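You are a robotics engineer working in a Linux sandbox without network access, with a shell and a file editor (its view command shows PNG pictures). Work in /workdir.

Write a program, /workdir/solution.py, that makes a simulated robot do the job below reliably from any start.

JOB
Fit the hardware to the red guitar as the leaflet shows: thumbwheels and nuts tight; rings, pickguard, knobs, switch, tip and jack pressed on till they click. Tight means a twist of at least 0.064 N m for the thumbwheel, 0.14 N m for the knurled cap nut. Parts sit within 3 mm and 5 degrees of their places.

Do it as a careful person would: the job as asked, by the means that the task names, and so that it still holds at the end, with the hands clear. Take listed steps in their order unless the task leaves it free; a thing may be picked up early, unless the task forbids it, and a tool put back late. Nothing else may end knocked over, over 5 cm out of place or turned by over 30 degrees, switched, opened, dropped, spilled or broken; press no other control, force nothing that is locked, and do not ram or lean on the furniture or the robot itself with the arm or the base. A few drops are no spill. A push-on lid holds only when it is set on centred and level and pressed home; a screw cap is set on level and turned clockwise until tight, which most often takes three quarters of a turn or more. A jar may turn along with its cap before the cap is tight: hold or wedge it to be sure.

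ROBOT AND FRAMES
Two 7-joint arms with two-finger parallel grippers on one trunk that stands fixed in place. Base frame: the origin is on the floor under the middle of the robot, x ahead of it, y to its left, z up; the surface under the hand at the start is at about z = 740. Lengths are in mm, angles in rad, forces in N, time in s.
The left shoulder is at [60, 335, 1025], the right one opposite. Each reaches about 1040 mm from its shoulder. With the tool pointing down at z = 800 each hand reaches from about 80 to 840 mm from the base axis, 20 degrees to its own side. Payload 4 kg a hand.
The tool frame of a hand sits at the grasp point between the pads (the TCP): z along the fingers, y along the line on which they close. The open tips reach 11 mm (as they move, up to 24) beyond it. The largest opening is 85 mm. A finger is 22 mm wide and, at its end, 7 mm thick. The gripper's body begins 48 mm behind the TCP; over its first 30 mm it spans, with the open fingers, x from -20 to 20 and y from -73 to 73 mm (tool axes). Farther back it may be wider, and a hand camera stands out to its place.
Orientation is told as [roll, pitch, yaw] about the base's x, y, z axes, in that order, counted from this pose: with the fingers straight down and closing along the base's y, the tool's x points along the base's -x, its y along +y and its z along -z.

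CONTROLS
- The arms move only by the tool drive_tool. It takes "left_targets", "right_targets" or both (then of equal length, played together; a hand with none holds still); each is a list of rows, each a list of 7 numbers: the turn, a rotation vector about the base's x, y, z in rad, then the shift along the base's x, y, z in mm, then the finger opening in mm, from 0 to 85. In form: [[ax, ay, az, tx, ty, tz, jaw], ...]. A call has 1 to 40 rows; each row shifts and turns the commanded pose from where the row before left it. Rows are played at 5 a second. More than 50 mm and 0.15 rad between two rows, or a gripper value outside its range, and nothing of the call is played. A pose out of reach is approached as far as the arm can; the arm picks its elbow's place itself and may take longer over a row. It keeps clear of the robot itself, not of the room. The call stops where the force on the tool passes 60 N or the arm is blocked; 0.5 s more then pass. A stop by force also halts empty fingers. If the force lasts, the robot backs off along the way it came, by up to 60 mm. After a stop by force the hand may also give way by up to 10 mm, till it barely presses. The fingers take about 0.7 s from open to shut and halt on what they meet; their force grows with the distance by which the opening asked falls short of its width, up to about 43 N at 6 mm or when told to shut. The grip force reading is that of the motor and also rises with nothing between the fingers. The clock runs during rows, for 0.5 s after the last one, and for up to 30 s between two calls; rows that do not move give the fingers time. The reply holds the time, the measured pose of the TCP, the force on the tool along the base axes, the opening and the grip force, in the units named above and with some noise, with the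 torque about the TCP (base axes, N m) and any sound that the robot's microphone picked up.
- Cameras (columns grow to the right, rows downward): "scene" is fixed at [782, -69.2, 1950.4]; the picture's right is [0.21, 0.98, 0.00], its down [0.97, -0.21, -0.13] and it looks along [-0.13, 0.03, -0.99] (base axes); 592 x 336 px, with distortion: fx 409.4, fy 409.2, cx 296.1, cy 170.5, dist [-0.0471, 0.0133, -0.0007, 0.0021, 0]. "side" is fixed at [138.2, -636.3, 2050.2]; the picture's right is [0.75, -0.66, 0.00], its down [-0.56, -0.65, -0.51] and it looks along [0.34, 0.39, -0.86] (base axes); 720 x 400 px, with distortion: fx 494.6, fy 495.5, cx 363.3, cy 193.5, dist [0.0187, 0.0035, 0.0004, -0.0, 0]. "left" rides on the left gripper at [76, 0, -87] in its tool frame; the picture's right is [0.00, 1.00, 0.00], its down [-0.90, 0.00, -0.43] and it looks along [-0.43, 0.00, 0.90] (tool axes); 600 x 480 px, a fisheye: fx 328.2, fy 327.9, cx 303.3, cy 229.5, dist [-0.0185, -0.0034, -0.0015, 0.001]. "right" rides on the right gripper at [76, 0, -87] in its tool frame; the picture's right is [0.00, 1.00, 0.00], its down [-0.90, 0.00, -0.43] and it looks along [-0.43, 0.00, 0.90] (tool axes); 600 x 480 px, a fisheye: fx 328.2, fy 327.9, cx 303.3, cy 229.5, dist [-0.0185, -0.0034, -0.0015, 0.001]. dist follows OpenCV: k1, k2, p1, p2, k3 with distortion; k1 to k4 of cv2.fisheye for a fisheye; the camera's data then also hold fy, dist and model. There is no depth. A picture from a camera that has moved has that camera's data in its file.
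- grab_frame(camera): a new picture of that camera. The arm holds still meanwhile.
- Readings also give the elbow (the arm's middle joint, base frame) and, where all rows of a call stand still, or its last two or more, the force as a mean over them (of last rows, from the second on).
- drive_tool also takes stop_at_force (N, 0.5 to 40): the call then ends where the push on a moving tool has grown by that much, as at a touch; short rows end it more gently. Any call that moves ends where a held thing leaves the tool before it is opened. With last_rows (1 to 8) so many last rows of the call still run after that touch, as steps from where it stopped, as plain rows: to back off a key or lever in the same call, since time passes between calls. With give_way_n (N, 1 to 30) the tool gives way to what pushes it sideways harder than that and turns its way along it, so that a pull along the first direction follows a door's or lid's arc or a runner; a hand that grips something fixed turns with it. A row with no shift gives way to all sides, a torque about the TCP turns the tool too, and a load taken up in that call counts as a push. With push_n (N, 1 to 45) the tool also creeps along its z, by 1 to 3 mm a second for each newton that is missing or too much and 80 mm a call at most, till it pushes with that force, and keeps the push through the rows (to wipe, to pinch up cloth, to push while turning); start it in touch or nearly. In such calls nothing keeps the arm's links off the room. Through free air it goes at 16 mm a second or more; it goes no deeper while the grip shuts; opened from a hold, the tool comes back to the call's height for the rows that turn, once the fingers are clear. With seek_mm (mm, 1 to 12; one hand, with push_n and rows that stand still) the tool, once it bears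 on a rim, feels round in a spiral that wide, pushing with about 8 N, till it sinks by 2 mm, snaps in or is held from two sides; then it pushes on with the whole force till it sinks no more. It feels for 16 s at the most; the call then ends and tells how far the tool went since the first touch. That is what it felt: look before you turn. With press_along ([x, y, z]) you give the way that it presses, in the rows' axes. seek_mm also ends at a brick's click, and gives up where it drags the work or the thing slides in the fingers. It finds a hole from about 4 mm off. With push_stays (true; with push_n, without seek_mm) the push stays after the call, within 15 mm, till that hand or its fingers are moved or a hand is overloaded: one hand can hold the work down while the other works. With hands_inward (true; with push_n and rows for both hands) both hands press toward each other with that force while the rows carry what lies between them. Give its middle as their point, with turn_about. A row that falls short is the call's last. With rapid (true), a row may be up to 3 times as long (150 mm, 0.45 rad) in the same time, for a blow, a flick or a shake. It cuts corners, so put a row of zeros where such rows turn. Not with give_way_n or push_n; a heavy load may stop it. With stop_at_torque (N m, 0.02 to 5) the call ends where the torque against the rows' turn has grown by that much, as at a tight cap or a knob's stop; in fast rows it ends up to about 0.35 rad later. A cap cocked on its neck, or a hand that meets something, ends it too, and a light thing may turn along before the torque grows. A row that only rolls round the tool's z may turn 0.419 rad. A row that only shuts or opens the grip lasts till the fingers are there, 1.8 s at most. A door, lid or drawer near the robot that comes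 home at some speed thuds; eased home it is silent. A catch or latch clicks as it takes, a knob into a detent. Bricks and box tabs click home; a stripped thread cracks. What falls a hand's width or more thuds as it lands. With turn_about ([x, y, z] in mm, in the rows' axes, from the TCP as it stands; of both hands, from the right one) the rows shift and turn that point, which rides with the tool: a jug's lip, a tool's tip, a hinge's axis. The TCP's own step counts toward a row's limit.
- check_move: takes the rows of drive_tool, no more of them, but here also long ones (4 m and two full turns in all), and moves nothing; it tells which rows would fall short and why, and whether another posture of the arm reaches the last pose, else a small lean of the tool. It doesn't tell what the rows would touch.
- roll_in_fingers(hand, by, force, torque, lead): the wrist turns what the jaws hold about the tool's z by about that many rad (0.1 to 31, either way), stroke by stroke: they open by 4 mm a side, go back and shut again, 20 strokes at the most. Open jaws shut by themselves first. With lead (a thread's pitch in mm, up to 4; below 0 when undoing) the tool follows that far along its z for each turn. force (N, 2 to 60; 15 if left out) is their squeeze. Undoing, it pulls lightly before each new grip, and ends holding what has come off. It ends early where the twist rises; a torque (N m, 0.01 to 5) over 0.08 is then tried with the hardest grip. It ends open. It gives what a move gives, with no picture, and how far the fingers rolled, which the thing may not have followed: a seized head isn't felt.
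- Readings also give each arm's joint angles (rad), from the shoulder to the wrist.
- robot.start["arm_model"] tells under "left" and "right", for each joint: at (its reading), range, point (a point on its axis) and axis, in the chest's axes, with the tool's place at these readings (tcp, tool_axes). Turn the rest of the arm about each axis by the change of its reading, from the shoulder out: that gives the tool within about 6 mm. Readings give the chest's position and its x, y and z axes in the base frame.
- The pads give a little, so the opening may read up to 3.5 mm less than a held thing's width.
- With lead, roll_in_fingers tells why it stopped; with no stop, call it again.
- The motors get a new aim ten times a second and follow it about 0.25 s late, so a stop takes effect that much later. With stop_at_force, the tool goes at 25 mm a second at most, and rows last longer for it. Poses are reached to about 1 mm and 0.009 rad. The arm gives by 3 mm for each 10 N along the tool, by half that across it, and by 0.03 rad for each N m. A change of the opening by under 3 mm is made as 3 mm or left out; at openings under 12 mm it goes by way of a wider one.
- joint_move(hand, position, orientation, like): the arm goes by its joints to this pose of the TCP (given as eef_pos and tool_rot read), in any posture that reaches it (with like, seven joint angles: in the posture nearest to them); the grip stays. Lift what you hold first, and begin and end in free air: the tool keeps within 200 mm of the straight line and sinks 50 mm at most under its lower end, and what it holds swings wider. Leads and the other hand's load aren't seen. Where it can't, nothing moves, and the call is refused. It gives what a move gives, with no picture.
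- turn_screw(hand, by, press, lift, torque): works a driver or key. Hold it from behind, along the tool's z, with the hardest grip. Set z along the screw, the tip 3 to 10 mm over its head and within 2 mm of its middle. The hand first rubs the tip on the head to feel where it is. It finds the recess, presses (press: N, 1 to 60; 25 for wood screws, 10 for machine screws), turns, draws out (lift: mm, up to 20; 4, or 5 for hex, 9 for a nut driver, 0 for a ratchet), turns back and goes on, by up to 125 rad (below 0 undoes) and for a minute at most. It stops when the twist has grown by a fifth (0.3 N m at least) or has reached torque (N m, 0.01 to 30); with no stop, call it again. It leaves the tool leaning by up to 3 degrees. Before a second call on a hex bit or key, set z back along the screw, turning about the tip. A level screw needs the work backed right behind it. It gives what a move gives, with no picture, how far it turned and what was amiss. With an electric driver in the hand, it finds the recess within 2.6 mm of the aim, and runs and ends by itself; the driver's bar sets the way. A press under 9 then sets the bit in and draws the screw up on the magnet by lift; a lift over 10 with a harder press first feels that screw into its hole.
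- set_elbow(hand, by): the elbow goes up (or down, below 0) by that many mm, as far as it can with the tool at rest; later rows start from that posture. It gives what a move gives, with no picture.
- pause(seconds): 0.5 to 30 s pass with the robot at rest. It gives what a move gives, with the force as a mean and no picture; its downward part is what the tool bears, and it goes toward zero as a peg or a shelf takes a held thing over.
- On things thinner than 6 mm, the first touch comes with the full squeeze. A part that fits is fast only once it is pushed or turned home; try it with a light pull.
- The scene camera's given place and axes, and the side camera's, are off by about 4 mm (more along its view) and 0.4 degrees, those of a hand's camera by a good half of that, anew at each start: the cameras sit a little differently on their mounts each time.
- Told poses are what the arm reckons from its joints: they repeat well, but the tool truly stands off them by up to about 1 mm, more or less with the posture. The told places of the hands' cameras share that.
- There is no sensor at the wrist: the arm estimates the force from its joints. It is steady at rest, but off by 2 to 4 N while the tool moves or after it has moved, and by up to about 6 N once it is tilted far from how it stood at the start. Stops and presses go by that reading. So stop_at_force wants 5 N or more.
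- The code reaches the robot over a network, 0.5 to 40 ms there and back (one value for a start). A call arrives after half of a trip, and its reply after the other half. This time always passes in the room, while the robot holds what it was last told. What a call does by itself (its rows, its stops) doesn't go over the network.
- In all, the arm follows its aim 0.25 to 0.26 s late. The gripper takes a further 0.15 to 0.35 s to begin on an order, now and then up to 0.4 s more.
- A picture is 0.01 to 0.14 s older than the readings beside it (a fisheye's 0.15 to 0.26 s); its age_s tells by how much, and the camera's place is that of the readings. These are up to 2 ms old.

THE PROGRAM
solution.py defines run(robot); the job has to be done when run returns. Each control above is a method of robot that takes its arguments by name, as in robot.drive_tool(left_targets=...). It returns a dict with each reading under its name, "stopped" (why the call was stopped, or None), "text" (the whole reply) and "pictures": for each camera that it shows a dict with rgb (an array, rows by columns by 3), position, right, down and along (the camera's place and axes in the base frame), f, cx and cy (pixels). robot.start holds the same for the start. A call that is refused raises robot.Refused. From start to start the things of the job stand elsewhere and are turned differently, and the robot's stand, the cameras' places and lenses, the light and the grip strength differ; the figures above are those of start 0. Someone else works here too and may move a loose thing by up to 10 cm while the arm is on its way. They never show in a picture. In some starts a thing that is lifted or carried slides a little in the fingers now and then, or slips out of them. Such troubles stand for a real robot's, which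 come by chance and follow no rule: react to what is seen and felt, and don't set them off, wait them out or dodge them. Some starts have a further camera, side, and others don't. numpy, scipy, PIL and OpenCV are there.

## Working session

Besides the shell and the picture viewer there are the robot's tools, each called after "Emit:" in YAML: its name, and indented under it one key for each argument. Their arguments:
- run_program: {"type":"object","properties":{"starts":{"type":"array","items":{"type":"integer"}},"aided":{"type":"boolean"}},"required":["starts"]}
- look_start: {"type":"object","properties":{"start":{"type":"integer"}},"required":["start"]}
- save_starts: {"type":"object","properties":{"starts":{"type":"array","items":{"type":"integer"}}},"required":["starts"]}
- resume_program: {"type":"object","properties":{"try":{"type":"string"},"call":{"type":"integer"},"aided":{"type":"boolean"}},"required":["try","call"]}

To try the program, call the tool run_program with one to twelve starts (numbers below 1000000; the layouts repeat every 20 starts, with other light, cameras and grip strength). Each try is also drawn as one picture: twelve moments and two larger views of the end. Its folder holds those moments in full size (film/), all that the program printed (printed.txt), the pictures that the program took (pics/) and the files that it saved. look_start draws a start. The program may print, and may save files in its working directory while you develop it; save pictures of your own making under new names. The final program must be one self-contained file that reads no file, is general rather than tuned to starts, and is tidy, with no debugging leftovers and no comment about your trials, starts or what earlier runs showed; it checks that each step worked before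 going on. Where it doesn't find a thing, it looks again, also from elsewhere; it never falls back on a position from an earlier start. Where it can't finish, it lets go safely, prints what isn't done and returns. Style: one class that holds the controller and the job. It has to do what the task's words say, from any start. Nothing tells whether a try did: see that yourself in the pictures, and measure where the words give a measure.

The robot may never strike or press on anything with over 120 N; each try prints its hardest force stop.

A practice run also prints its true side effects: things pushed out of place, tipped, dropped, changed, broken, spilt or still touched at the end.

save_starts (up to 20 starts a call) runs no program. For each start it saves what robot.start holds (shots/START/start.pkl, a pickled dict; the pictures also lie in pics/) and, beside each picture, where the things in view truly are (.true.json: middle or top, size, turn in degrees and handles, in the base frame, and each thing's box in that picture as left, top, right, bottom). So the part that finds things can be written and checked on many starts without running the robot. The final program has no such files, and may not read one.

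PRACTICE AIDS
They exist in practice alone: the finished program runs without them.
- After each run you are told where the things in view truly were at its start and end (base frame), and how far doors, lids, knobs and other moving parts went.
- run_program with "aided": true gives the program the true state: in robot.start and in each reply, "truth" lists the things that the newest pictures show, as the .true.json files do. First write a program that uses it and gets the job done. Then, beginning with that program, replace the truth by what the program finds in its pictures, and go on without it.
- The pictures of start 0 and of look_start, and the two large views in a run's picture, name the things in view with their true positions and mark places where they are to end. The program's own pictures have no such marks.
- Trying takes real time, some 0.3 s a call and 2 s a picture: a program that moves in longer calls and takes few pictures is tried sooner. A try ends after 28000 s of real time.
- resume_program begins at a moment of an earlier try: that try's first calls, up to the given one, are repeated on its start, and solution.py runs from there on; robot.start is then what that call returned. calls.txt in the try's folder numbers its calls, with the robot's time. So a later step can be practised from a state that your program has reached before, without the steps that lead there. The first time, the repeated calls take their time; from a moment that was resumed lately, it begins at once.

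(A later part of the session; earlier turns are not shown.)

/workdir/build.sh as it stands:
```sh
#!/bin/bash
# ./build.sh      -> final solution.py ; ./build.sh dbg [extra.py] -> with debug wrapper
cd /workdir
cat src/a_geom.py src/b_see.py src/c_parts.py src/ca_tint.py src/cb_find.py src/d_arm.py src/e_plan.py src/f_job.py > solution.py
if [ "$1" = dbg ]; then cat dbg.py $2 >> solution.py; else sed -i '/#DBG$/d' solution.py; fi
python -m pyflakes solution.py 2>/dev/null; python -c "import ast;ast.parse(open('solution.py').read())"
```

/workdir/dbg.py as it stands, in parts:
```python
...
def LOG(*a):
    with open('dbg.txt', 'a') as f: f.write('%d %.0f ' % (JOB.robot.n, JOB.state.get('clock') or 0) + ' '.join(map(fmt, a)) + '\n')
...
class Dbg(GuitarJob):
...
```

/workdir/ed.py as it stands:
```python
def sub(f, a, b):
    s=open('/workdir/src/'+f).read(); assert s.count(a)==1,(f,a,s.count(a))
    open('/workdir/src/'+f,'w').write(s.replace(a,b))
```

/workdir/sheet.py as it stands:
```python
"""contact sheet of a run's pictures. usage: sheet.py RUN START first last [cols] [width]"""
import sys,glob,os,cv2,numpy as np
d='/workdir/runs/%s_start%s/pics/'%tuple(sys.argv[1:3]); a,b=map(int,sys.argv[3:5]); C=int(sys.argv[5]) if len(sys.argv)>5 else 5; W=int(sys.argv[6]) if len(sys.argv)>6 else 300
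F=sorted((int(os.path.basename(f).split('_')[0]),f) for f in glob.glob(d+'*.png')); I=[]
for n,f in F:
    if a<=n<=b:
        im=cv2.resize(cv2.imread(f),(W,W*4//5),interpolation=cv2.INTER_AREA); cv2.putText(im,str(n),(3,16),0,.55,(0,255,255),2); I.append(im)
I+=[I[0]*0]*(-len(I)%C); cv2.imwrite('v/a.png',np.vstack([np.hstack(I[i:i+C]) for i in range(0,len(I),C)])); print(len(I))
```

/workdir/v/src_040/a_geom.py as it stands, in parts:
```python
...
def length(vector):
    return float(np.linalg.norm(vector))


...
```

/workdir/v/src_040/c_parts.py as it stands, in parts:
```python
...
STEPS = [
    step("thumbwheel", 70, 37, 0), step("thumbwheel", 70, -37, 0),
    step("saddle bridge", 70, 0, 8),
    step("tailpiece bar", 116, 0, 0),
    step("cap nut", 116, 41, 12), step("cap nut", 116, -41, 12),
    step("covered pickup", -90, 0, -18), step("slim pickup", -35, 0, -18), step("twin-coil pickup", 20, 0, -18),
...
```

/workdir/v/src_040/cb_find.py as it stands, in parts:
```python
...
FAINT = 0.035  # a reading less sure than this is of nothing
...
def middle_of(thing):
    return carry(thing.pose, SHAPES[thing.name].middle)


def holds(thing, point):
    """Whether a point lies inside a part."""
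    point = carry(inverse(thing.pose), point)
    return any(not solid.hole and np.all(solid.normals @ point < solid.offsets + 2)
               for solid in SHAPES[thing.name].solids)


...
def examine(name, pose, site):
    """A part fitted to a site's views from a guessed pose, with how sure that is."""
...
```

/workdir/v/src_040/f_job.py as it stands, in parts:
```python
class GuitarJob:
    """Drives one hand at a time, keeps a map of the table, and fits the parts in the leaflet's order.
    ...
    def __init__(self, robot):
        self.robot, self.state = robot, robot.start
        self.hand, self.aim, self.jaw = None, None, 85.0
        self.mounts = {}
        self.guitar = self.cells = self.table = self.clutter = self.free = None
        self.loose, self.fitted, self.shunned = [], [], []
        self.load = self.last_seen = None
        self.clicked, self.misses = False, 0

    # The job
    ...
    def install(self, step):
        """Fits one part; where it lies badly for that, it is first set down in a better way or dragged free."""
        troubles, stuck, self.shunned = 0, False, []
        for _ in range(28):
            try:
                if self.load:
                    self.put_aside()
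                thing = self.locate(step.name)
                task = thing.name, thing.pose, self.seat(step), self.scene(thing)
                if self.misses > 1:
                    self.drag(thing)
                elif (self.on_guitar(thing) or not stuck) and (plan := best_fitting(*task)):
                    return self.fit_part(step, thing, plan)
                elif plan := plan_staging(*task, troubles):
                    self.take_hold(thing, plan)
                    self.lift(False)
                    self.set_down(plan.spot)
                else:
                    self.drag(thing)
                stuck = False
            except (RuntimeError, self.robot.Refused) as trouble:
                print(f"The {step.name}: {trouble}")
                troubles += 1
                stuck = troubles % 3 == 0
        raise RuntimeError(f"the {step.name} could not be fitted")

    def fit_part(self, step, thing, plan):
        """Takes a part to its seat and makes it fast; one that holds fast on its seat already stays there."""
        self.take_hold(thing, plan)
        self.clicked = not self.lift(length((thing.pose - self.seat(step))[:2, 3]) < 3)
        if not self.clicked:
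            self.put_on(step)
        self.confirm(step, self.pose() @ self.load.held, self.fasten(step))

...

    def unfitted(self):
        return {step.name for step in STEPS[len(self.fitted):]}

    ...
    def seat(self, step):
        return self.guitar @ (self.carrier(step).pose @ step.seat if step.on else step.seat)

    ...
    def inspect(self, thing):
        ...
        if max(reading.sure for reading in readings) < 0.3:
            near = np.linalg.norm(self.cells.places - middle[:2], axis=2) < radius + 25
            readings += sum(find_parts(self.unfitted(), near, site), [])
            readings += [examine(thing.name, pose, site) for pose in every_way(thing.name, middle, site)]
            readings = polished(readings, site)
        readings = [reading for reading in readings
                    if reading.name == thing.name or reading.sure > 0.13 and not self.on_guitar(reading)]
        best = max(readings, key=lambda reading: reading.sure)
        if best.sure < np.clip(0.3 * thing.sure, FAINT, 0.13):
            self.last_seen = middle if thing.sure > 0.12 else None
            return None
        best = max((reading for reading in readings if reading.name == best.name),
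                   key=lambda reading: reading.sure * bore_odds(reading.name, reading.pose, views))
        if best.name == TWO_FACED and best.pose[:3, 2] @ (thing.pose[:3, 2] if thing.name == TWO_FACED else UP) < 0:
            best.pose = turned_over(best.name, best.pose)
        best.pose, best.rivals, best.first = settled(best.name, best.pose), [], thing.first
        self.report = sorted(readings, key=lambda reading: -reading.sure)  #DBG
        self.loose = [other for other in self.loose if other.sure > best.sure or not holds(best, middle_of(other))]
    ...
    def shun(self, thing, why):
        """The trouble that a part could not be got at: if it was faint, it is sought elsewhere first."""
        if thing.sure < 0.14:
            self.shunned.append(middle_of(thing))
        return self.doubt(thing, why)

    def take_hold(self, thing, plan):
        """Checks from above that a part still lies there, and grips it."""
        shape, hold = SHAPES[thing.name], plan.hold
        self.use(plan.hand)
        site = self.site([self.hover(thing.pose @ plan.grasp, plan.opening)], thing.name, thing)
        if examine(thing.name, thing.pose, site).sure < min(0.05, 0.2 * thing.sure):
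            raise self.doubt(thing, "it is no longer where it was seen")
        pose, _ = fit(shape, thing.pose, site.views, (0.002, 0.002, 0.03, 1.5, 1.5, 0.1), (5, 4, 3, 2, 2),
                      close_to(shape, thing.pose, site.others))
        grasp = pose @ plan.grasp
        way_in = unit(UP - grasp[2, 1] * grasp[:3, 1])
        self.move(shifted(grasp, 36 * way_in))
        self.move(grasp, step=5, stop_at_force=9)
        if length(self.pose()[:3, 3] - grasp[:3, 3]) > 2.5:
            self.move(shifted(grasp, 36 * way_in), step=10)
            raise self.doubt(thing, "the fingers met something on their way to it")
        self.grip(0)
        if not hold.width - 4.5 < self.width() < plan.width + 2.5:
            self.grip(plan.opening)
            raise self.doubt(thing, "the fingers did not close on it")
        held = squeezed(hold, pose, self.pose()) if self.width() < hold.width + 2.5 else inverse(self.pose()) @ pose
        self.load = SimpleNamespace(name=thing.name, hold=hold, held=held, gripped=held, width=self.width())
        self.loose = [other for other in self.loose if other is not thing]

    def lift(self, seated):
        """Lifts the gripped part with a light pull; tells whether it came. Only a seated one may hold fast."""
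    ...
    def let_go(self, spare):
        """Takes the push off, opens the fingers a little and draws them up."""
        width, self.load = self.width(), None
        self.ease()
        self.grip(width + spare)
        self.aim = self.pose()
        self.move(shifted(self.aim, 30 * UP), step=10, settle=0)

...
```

View /workdir/v/a.png

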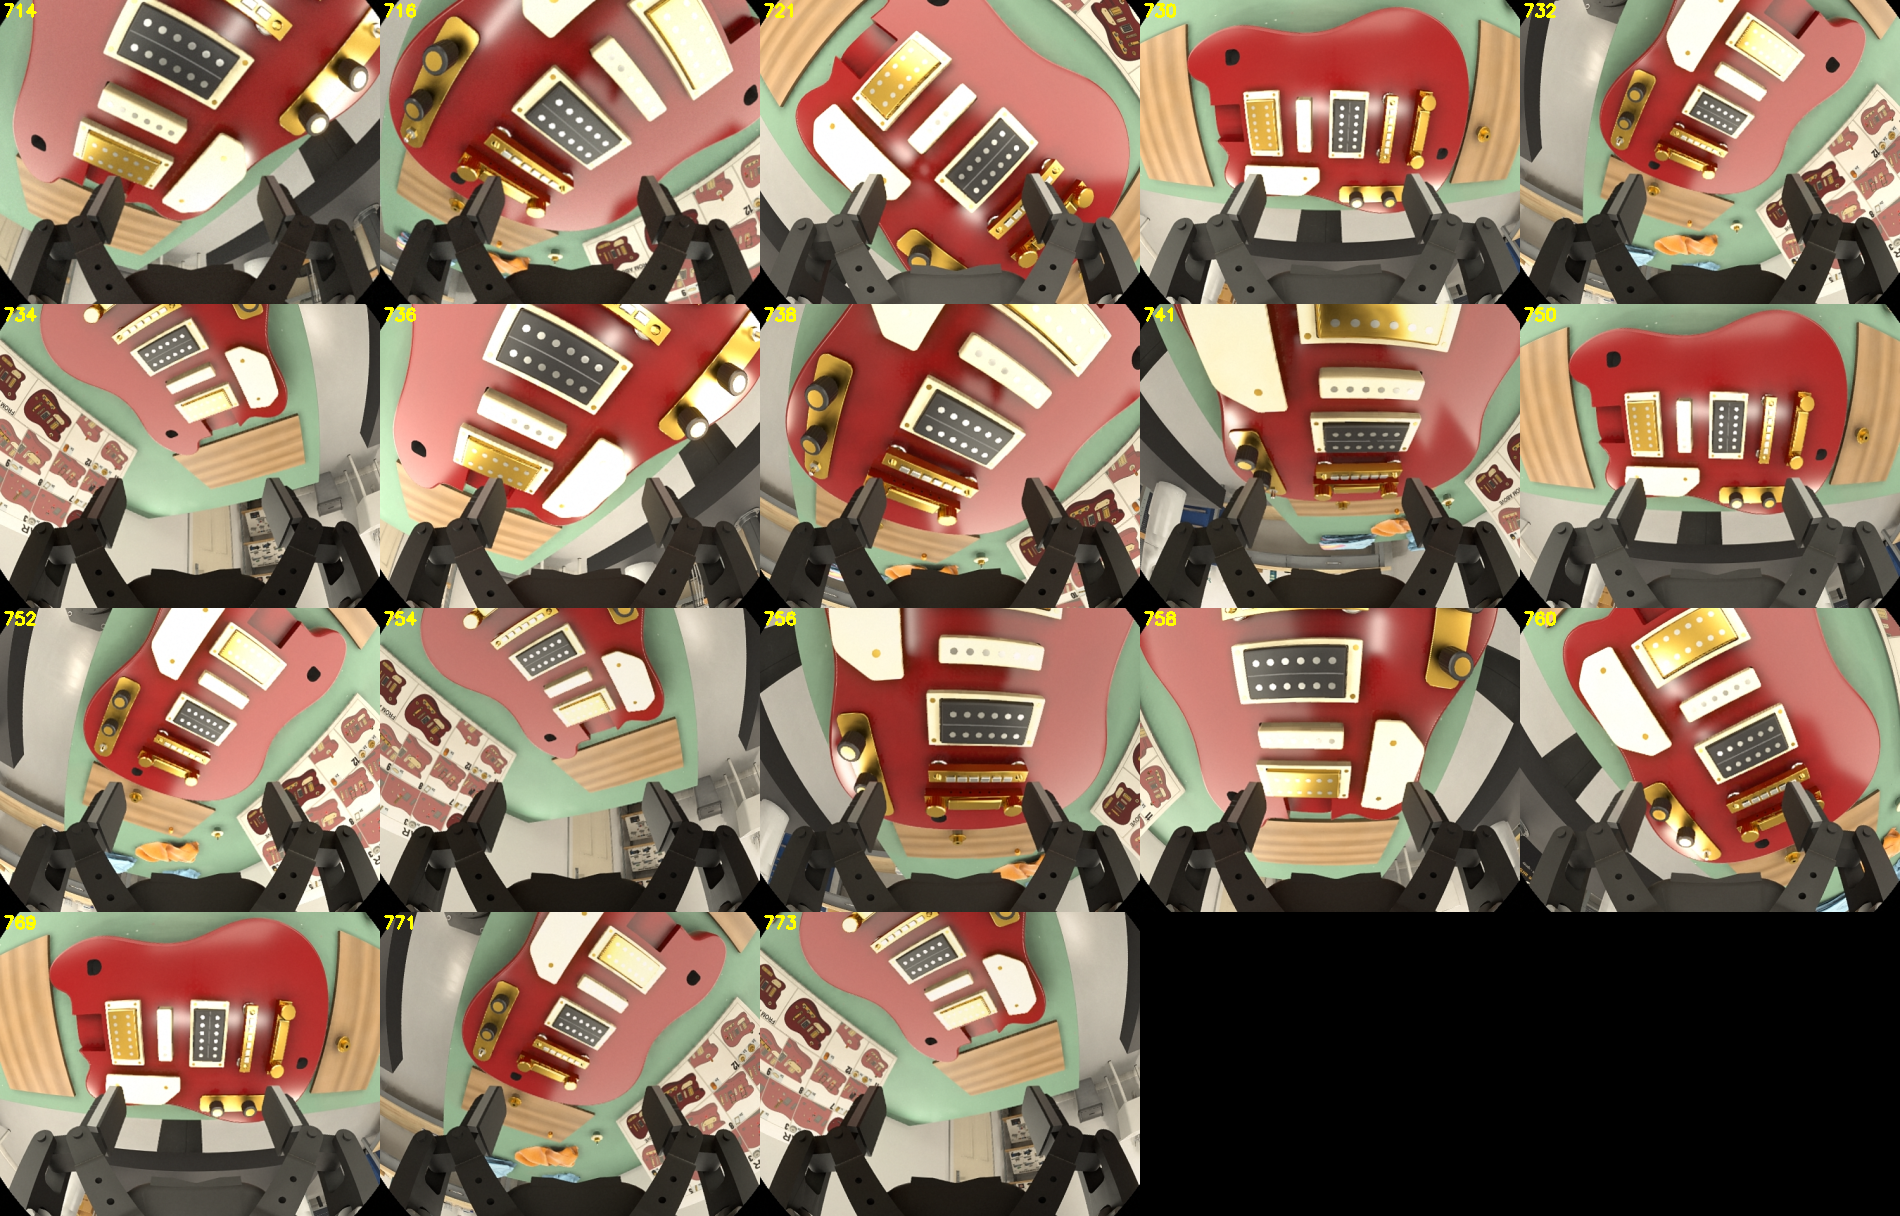

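```bash
cd /workdir && python sheet.py 042 232 1273 1291 4 480
```

```text
8
```

View /workdir/v/a.png

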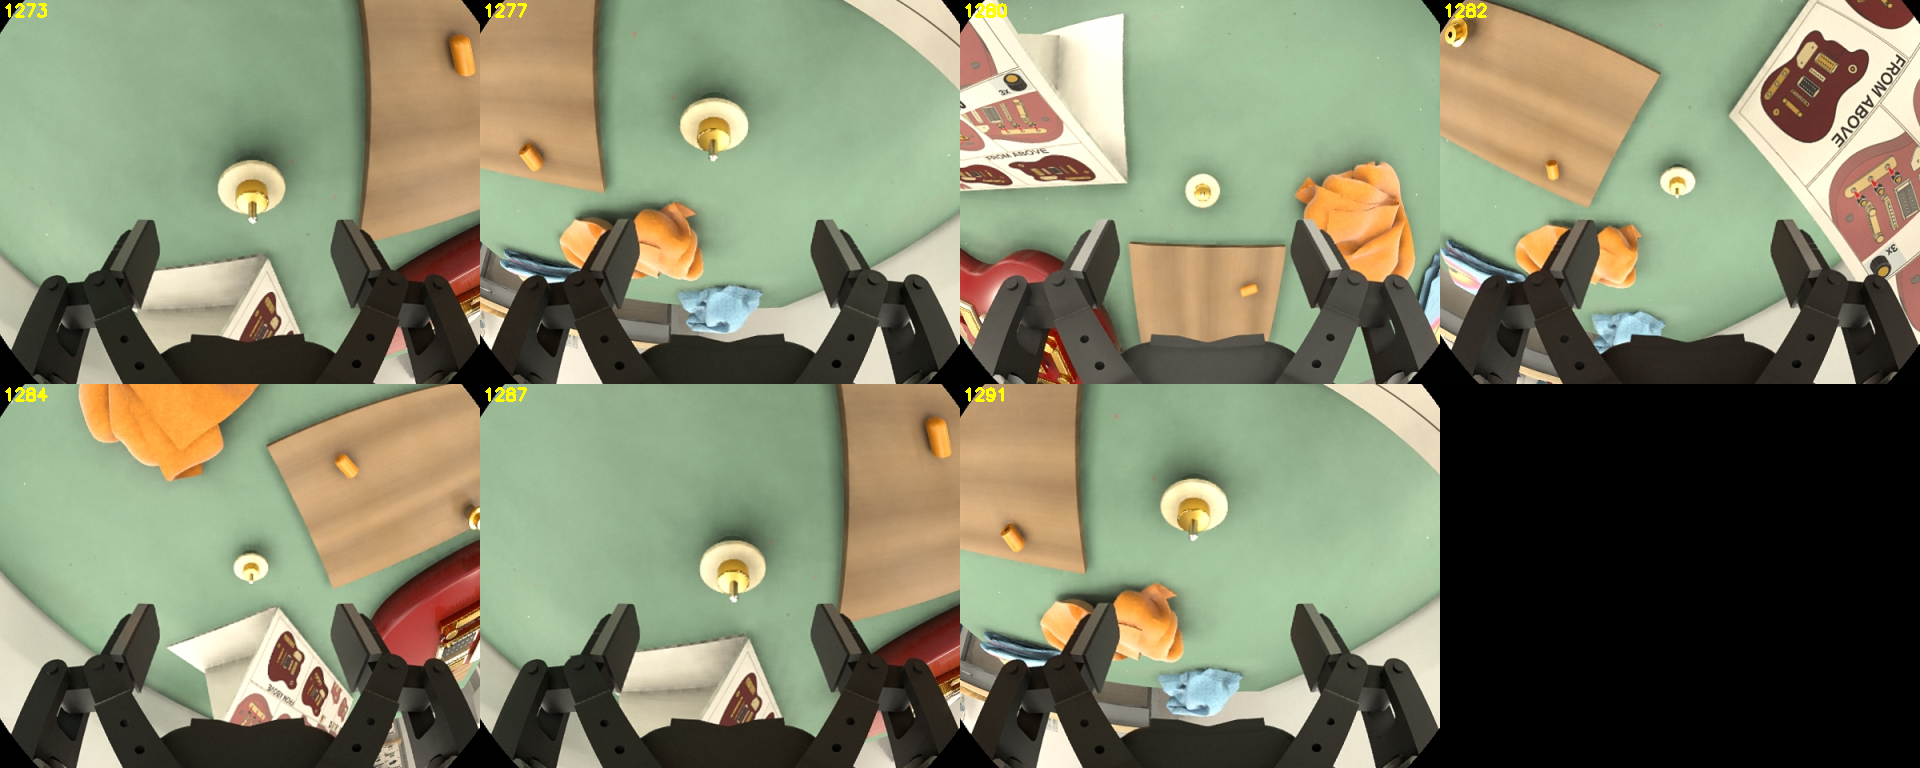

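```bash
cd /workdir && python sheet.py 031 137 8 26 3 560; cat src/ca_tint.py | sed -n 1,47p >/dev/null; grep -n "suit(" src/*.py | cut -c1-170; cat x4.py | head -40
```

```text
9
src/ca_tint.py:66:def suit(paint, tints):
src/cb_find.py:56:            total[near] += weight * np.log(0.1 + 0.9 * suit(paint, tints))
src/cb_find.py:182:        outer.append(1 - suit("thing", tints[(apart > 2) & (apart < 5 + stride) & (tints > 0)]))
src/cb_find.py:184:            inner.append(suit(solid.paint, tints[(which == number) & (tints > 0)]))
src/cb_find.py:360:            own = np.max([suit(solid.paint, tints) for solid in shape.solids + shape.marks], 0)
src/cb_find.py:361:            view.tints.put(inside[suit(paint, tints) < own + 0.3], KNOWN)


# test of the righting manoeuvres: parts are put down the wrong way on purpose, then made ready for fitting
CAP = 4000
def spoil(s, step, rng, mode):
    thing = s.locate(step.name); name = step.name; shape = SHAPES[name]; scene = s.scene(thing)
    hand = 'left' if thing.pose[1, 3] > 0 else 'right'
    plans = plan_moves(hand, name, thing.pose, scene, 0, False)
    for p in sorted(plans, key=lambda p: p.cost + (-3 if mode == 'flip' else 3) * (PI - tilt_of(p.grasp)))[:6]:
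        S = spots(hand, name, p.hold, p.held, p.rest, scene, thing.pose[:3, 3], hand)
        if not S: continue
        line = p.held[1, :3]; best = None
        for spot in S[:40:4]:
            m = carry(spot, shape.middle)
            for side in (1, -1):
                R = turn(side * (1.95 if 'pickup' not in name or 'ring' in name else 2.5) * line) if mode == 'flip' else turn(side * (1.15 if name != 'control plate' else rng.uniform(1.2, 1.9)) * shape.long)
                for yaw in (0, PI):
                    P = frame(m, spot[:3, :3] @ turn((0, 0, yaw)) @ R) @ frame(-shape.middle); T = P @ inverse(p.held)
                    up = max(6 - room(scene, P, shape.skin), 5 - hand_room(scene, T, 85, p.width, True)); T = shifted(T, up * UP)
                    c = strain(hand, T, 50) + 0.03 * up + slant_cost(T)
                    if np.isfinite(c) and (best is None or c < best[0]): best = c, T, m, up
        if best:
            p.spot = S[0]; s.take_hold(thing, p); s.lift(False); s.travel(best[1]); s.load = None; s.grip(85); s.move(shifted(s.aim, 40 * UP)); s.last_seen = best[2]
            LOG(' DROP', name, s.aim[:3, 3], mode, 'up', best[3]); return True
    LOG('   cannot spoil', name, mode)
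def trial(s):
    s.survey(); rng = np.random.default_rng(int(abs(s.guitar[0, 3]) * 100)); Dbg.fit_part = lambda s, *a: LOG(' READY', desc(a[1]), [(q.get('centre'), q.get('tilt')) for q in (s.truth['things'] if isinstance(s.truth, dict) else s.truth or ()) if a[1].name in str(q.get('name'))])
    for k, mode in ((2, 'roll'), (3, 'roll'), (9, 'flip'), (11, 'flip'), (12, 'roll'), (2, 'flip'), (3, 'flip'), (6 + int(rng.integers(3)), 'flip')):
        try:
            LOG('== SPOIL', STEPS[k].name, mode)
            if s.load: s.put_aside()
            if spoil(s, STEPS[k], rng, mode): s.install(STEPS[k])
        except (RuntimeError, LookupError, s.robot.Refused) as e: LOG('PRINT FAILED', e)
    s.finish()
Dbg.run = trial
```

View /workdir/v/a.png

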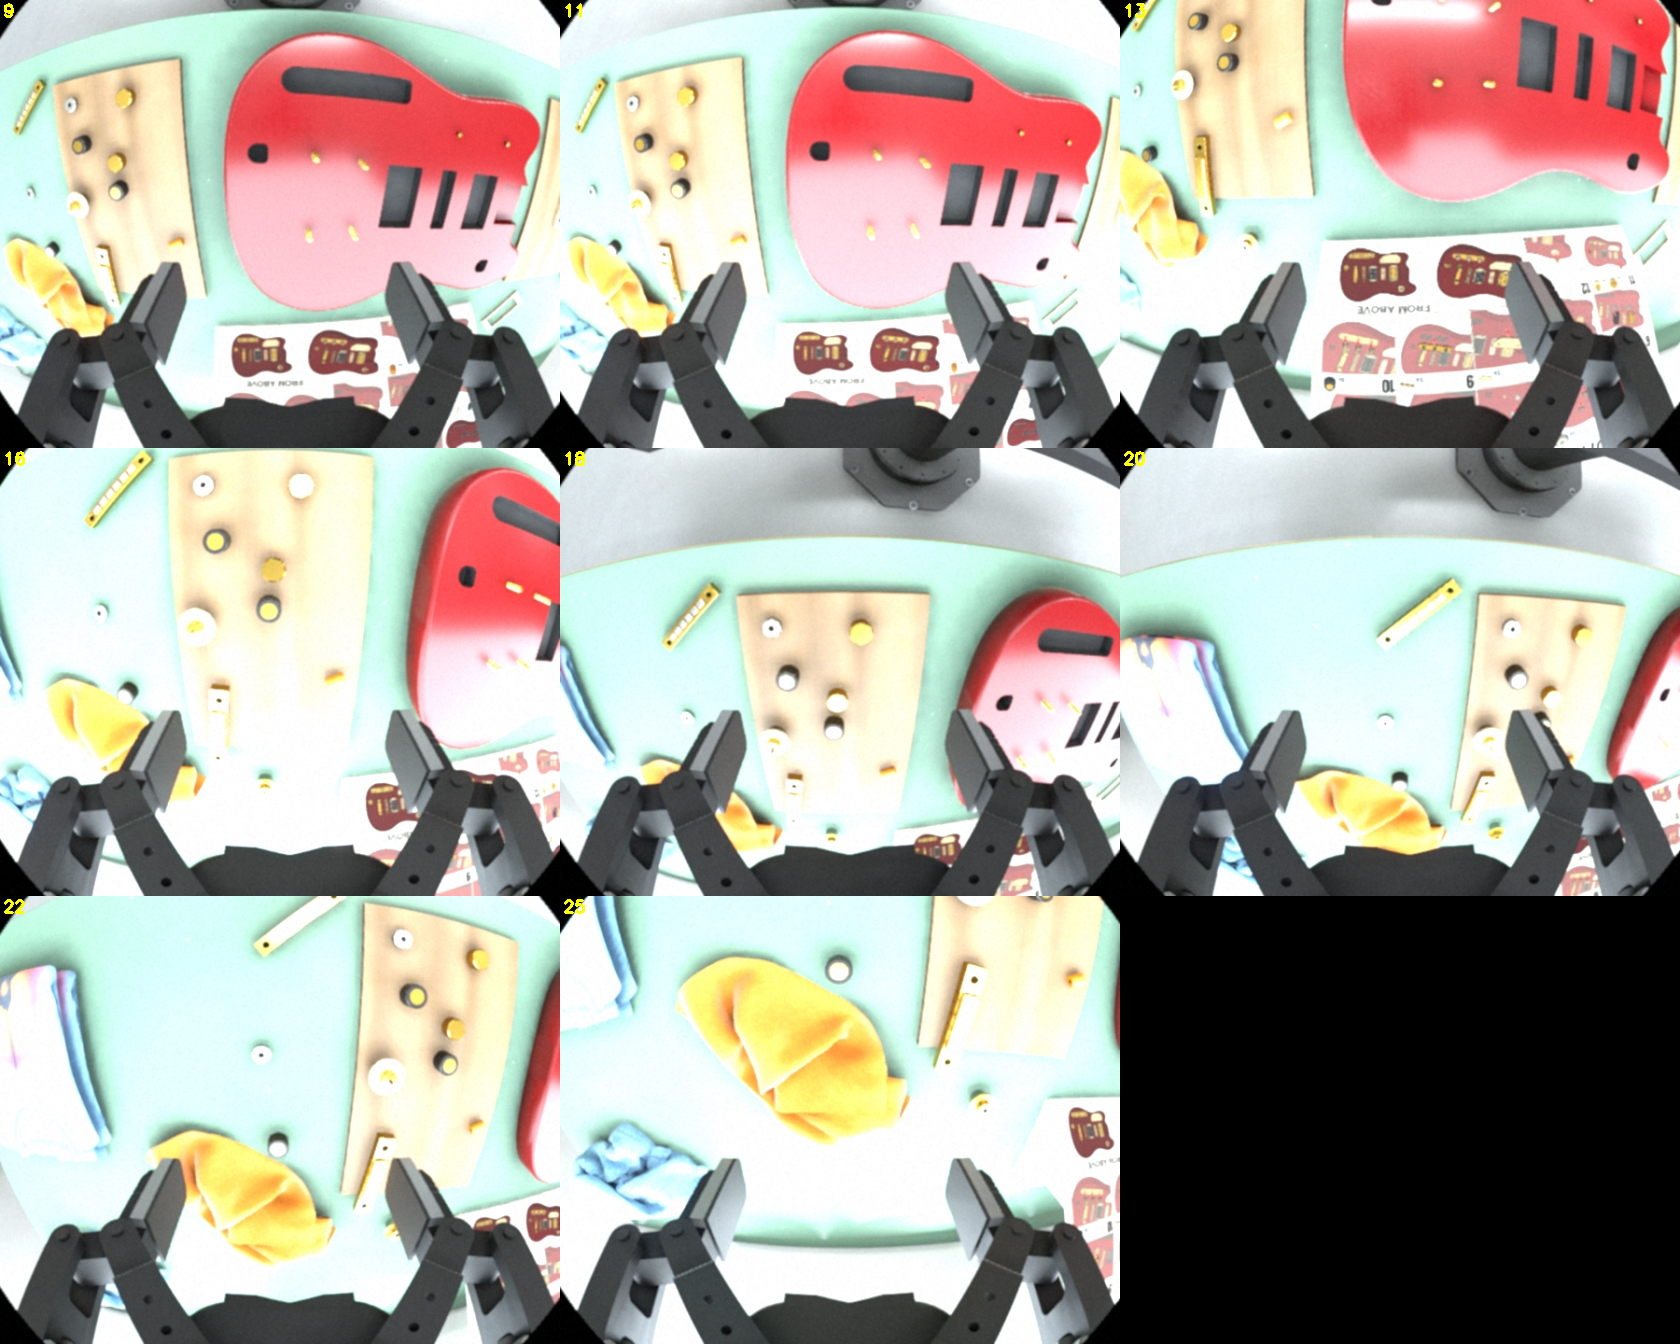

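```bash
cd /workdir && grep -n "DBG" src/*.py | cut -c1-200; python - <<'E'
from ed import sub
f='f_job.py'
sub(f,'''        self.clicked, self.misses = False, 0
''','''        self.clicked, self.misses, self.balks = False, 0, 0
''')
sub(f,'''        troubles, stuck, self.shunned = 0, False, []
''','''        troubles, stuck, self.balks, self.shunned = 0, False, 0, []
''')
sub(f,'''        """The trouble that a part could not be got at: if it was faint, it is sought elsewhere first."""
        if thing.sure < 0.14:
            self.shunned.append(middle_of(thing))
''','''        """The trouble that a part could not be got at: if it was faint or this recurs, it is sought elsewhere first."""
        self.balks += 1
        if self.balks > 8:
            raise LookupError(f"no {thing.name} is to be had")
        if thing.sure < 0.14 or self.balks > 2:
            self.shunned.append(middle_of(thing))
''')
sub(f,'''        if best.sure < np.clip(0.3 * thing.sure, FAINT, 0.13):
''','''        if any(other.sure > best.sure and holds(other, middle_of(best)) for other in self.loose):
            return None
        if best.sure < np.clip(0.3 * thing.sure, FAINT, 0.13):
''')
sub(f,'''        self.clicked = not self.lift(length((thing.pose - self.seat(step))[:2, 3]) < 3)
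''','''        self.clicked = not self.lift(self.on_seat(thing))
''')
sub(f,'''    def unfitted(self):
''','''    def on_seat(self, thing):
        return length((thing.pose - self.seat(STEPS[len(self.fitted)]))[:2, 3]) < 3

    def unfitted(self):
''')
sub(f,'''        if examine(thing.name, thing.pose, site).sure < min(0.05, 0.2 * thing.sure):
''','''        if not self.on_seat(thing) and examine(thing.name, thing.pose, site).sure < min(0.05, 0.2 * thing.sure):
''')
E
cat > x7.py <<'E'


# test of the recovery when no click is heard: the first press of some parts is left out or its click is ignored
CAP = 5000
def press_home(s, step):
    k = len(s.fitted)
    if k not in s.dropped:
        s.dropped.add(k); mode = (int(abs(s.guitar[0, 3]) * 10) // 7 + k) % 3
        if mode == 0:
            LOG('PRINT TEST no press'); s.let_go(7); return False
        if mode == 1:
            GuitarJob.press_home(s, step); LOG('PRINT TEST click ignored'); return False
    return GuitarJob.press_home(s, step)
Dbg.press_home = press_home
E
./build.sh dbg x7.py; awk 'length>120' src/*.py | grep -v DBG | head; sed -n '/def inspect/,/return best/p' src/f_job.py
```

```text
src/cb_find.py:285:        return SimpleNamespace(name=name, pose=pose, sure=0.0, terms=())  #DBG
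src/cb_find.py:298:    return SimpleNamespace(name=name, pose=pose, sure=float(sure), terms=(share, inside, around, -1 if marks is None else marks, gap))  #DBG
src/f_job.py:268:        self.report = sorted(readings, key=lambda reading: -reading.sure)  #DBG
src/f_job.py:530:            self.report = (share, (inverse(seat) @ pose)[:3, 3], tilt_of(inverse(seat) @ pose))  #DBG
    def inspect(self, thing):
        """Looks at a loose thing from two sides and corrects the map; returns what lies there, if anything."""
        middle, radius = middle_of(thing), SHAPES[thing.name].radius
        outward = middle - shoulder("left" if middle[1] > 0 else "right")
        side = thing.pose[:3, 2] if abs(thing.pose[2, 2]) < 0.7 else np.cross(outward, UP)
        views = [self.look_at(middle, np.arctan2(side[1], side[0]) + by, 125 + 0.8 * radius) for by in (0, PI)]
        self.loose = [other for other in self.loose if other is not thing]
        site = self.site(views, thing.name)
        readings = [examine(guess.name, guess.pose, site) for guess in [thing] + thing.rivals]
        readings += [examine(thing.name, pose, site) for pose in variants(thing, site)]
        if max(reading.sure for reading in readings) < 0.3:
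            near = np.linalg.norm(self.cells.places - middle[:2], axis=2) < radius + 25
            readings += sum(find_parts(self.unfitted(), near, site), [])
            readings += [examine(thing.name, pose, site) for pose in every_way(thing.name, middle, site)]
            readings = polished(readings, site)
        readings = [reading for reading in readings
                    if reading.name == thing.name or reading.sure > 0.13 and not self.on_guitar(reading)]
        best = max(readings, key=lambda reading: reading.sure)
        if any(other.sure > best.sure and holds(other, middle_of(best)) for other in self.loose):
            return None
        if best.sure < np.clip(0.3 * thing.sure, FAINT, 0.13):
            self.last_seen = middle if thing.sure > 0.12 else None
            return None
        best = max((reading for reading in readings if reading.name == best.name),
                   key=lambda reading: reading.sure * bore_odds(reading.name, reading.pose, views))
        if best.name == TWO_FACED and best.pose[:3, 2] @ (thing.pose[:3, 2] if thing.name == TWO_FACED else UP) < 0:
            best.pose = turned_over(best.name, best.pose)
        best.pose, best.rivals, best.first = settled(best.name, best.pose), [], thing.first
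        self.report = sorted(readings, key=lambda reading: -reading.sure)  #DBG
        self.loose = [other for other in self.loose if other.sure > best.sure or not holds(best, middle_of(other))]
        self.loose.append(best)
        return best
```

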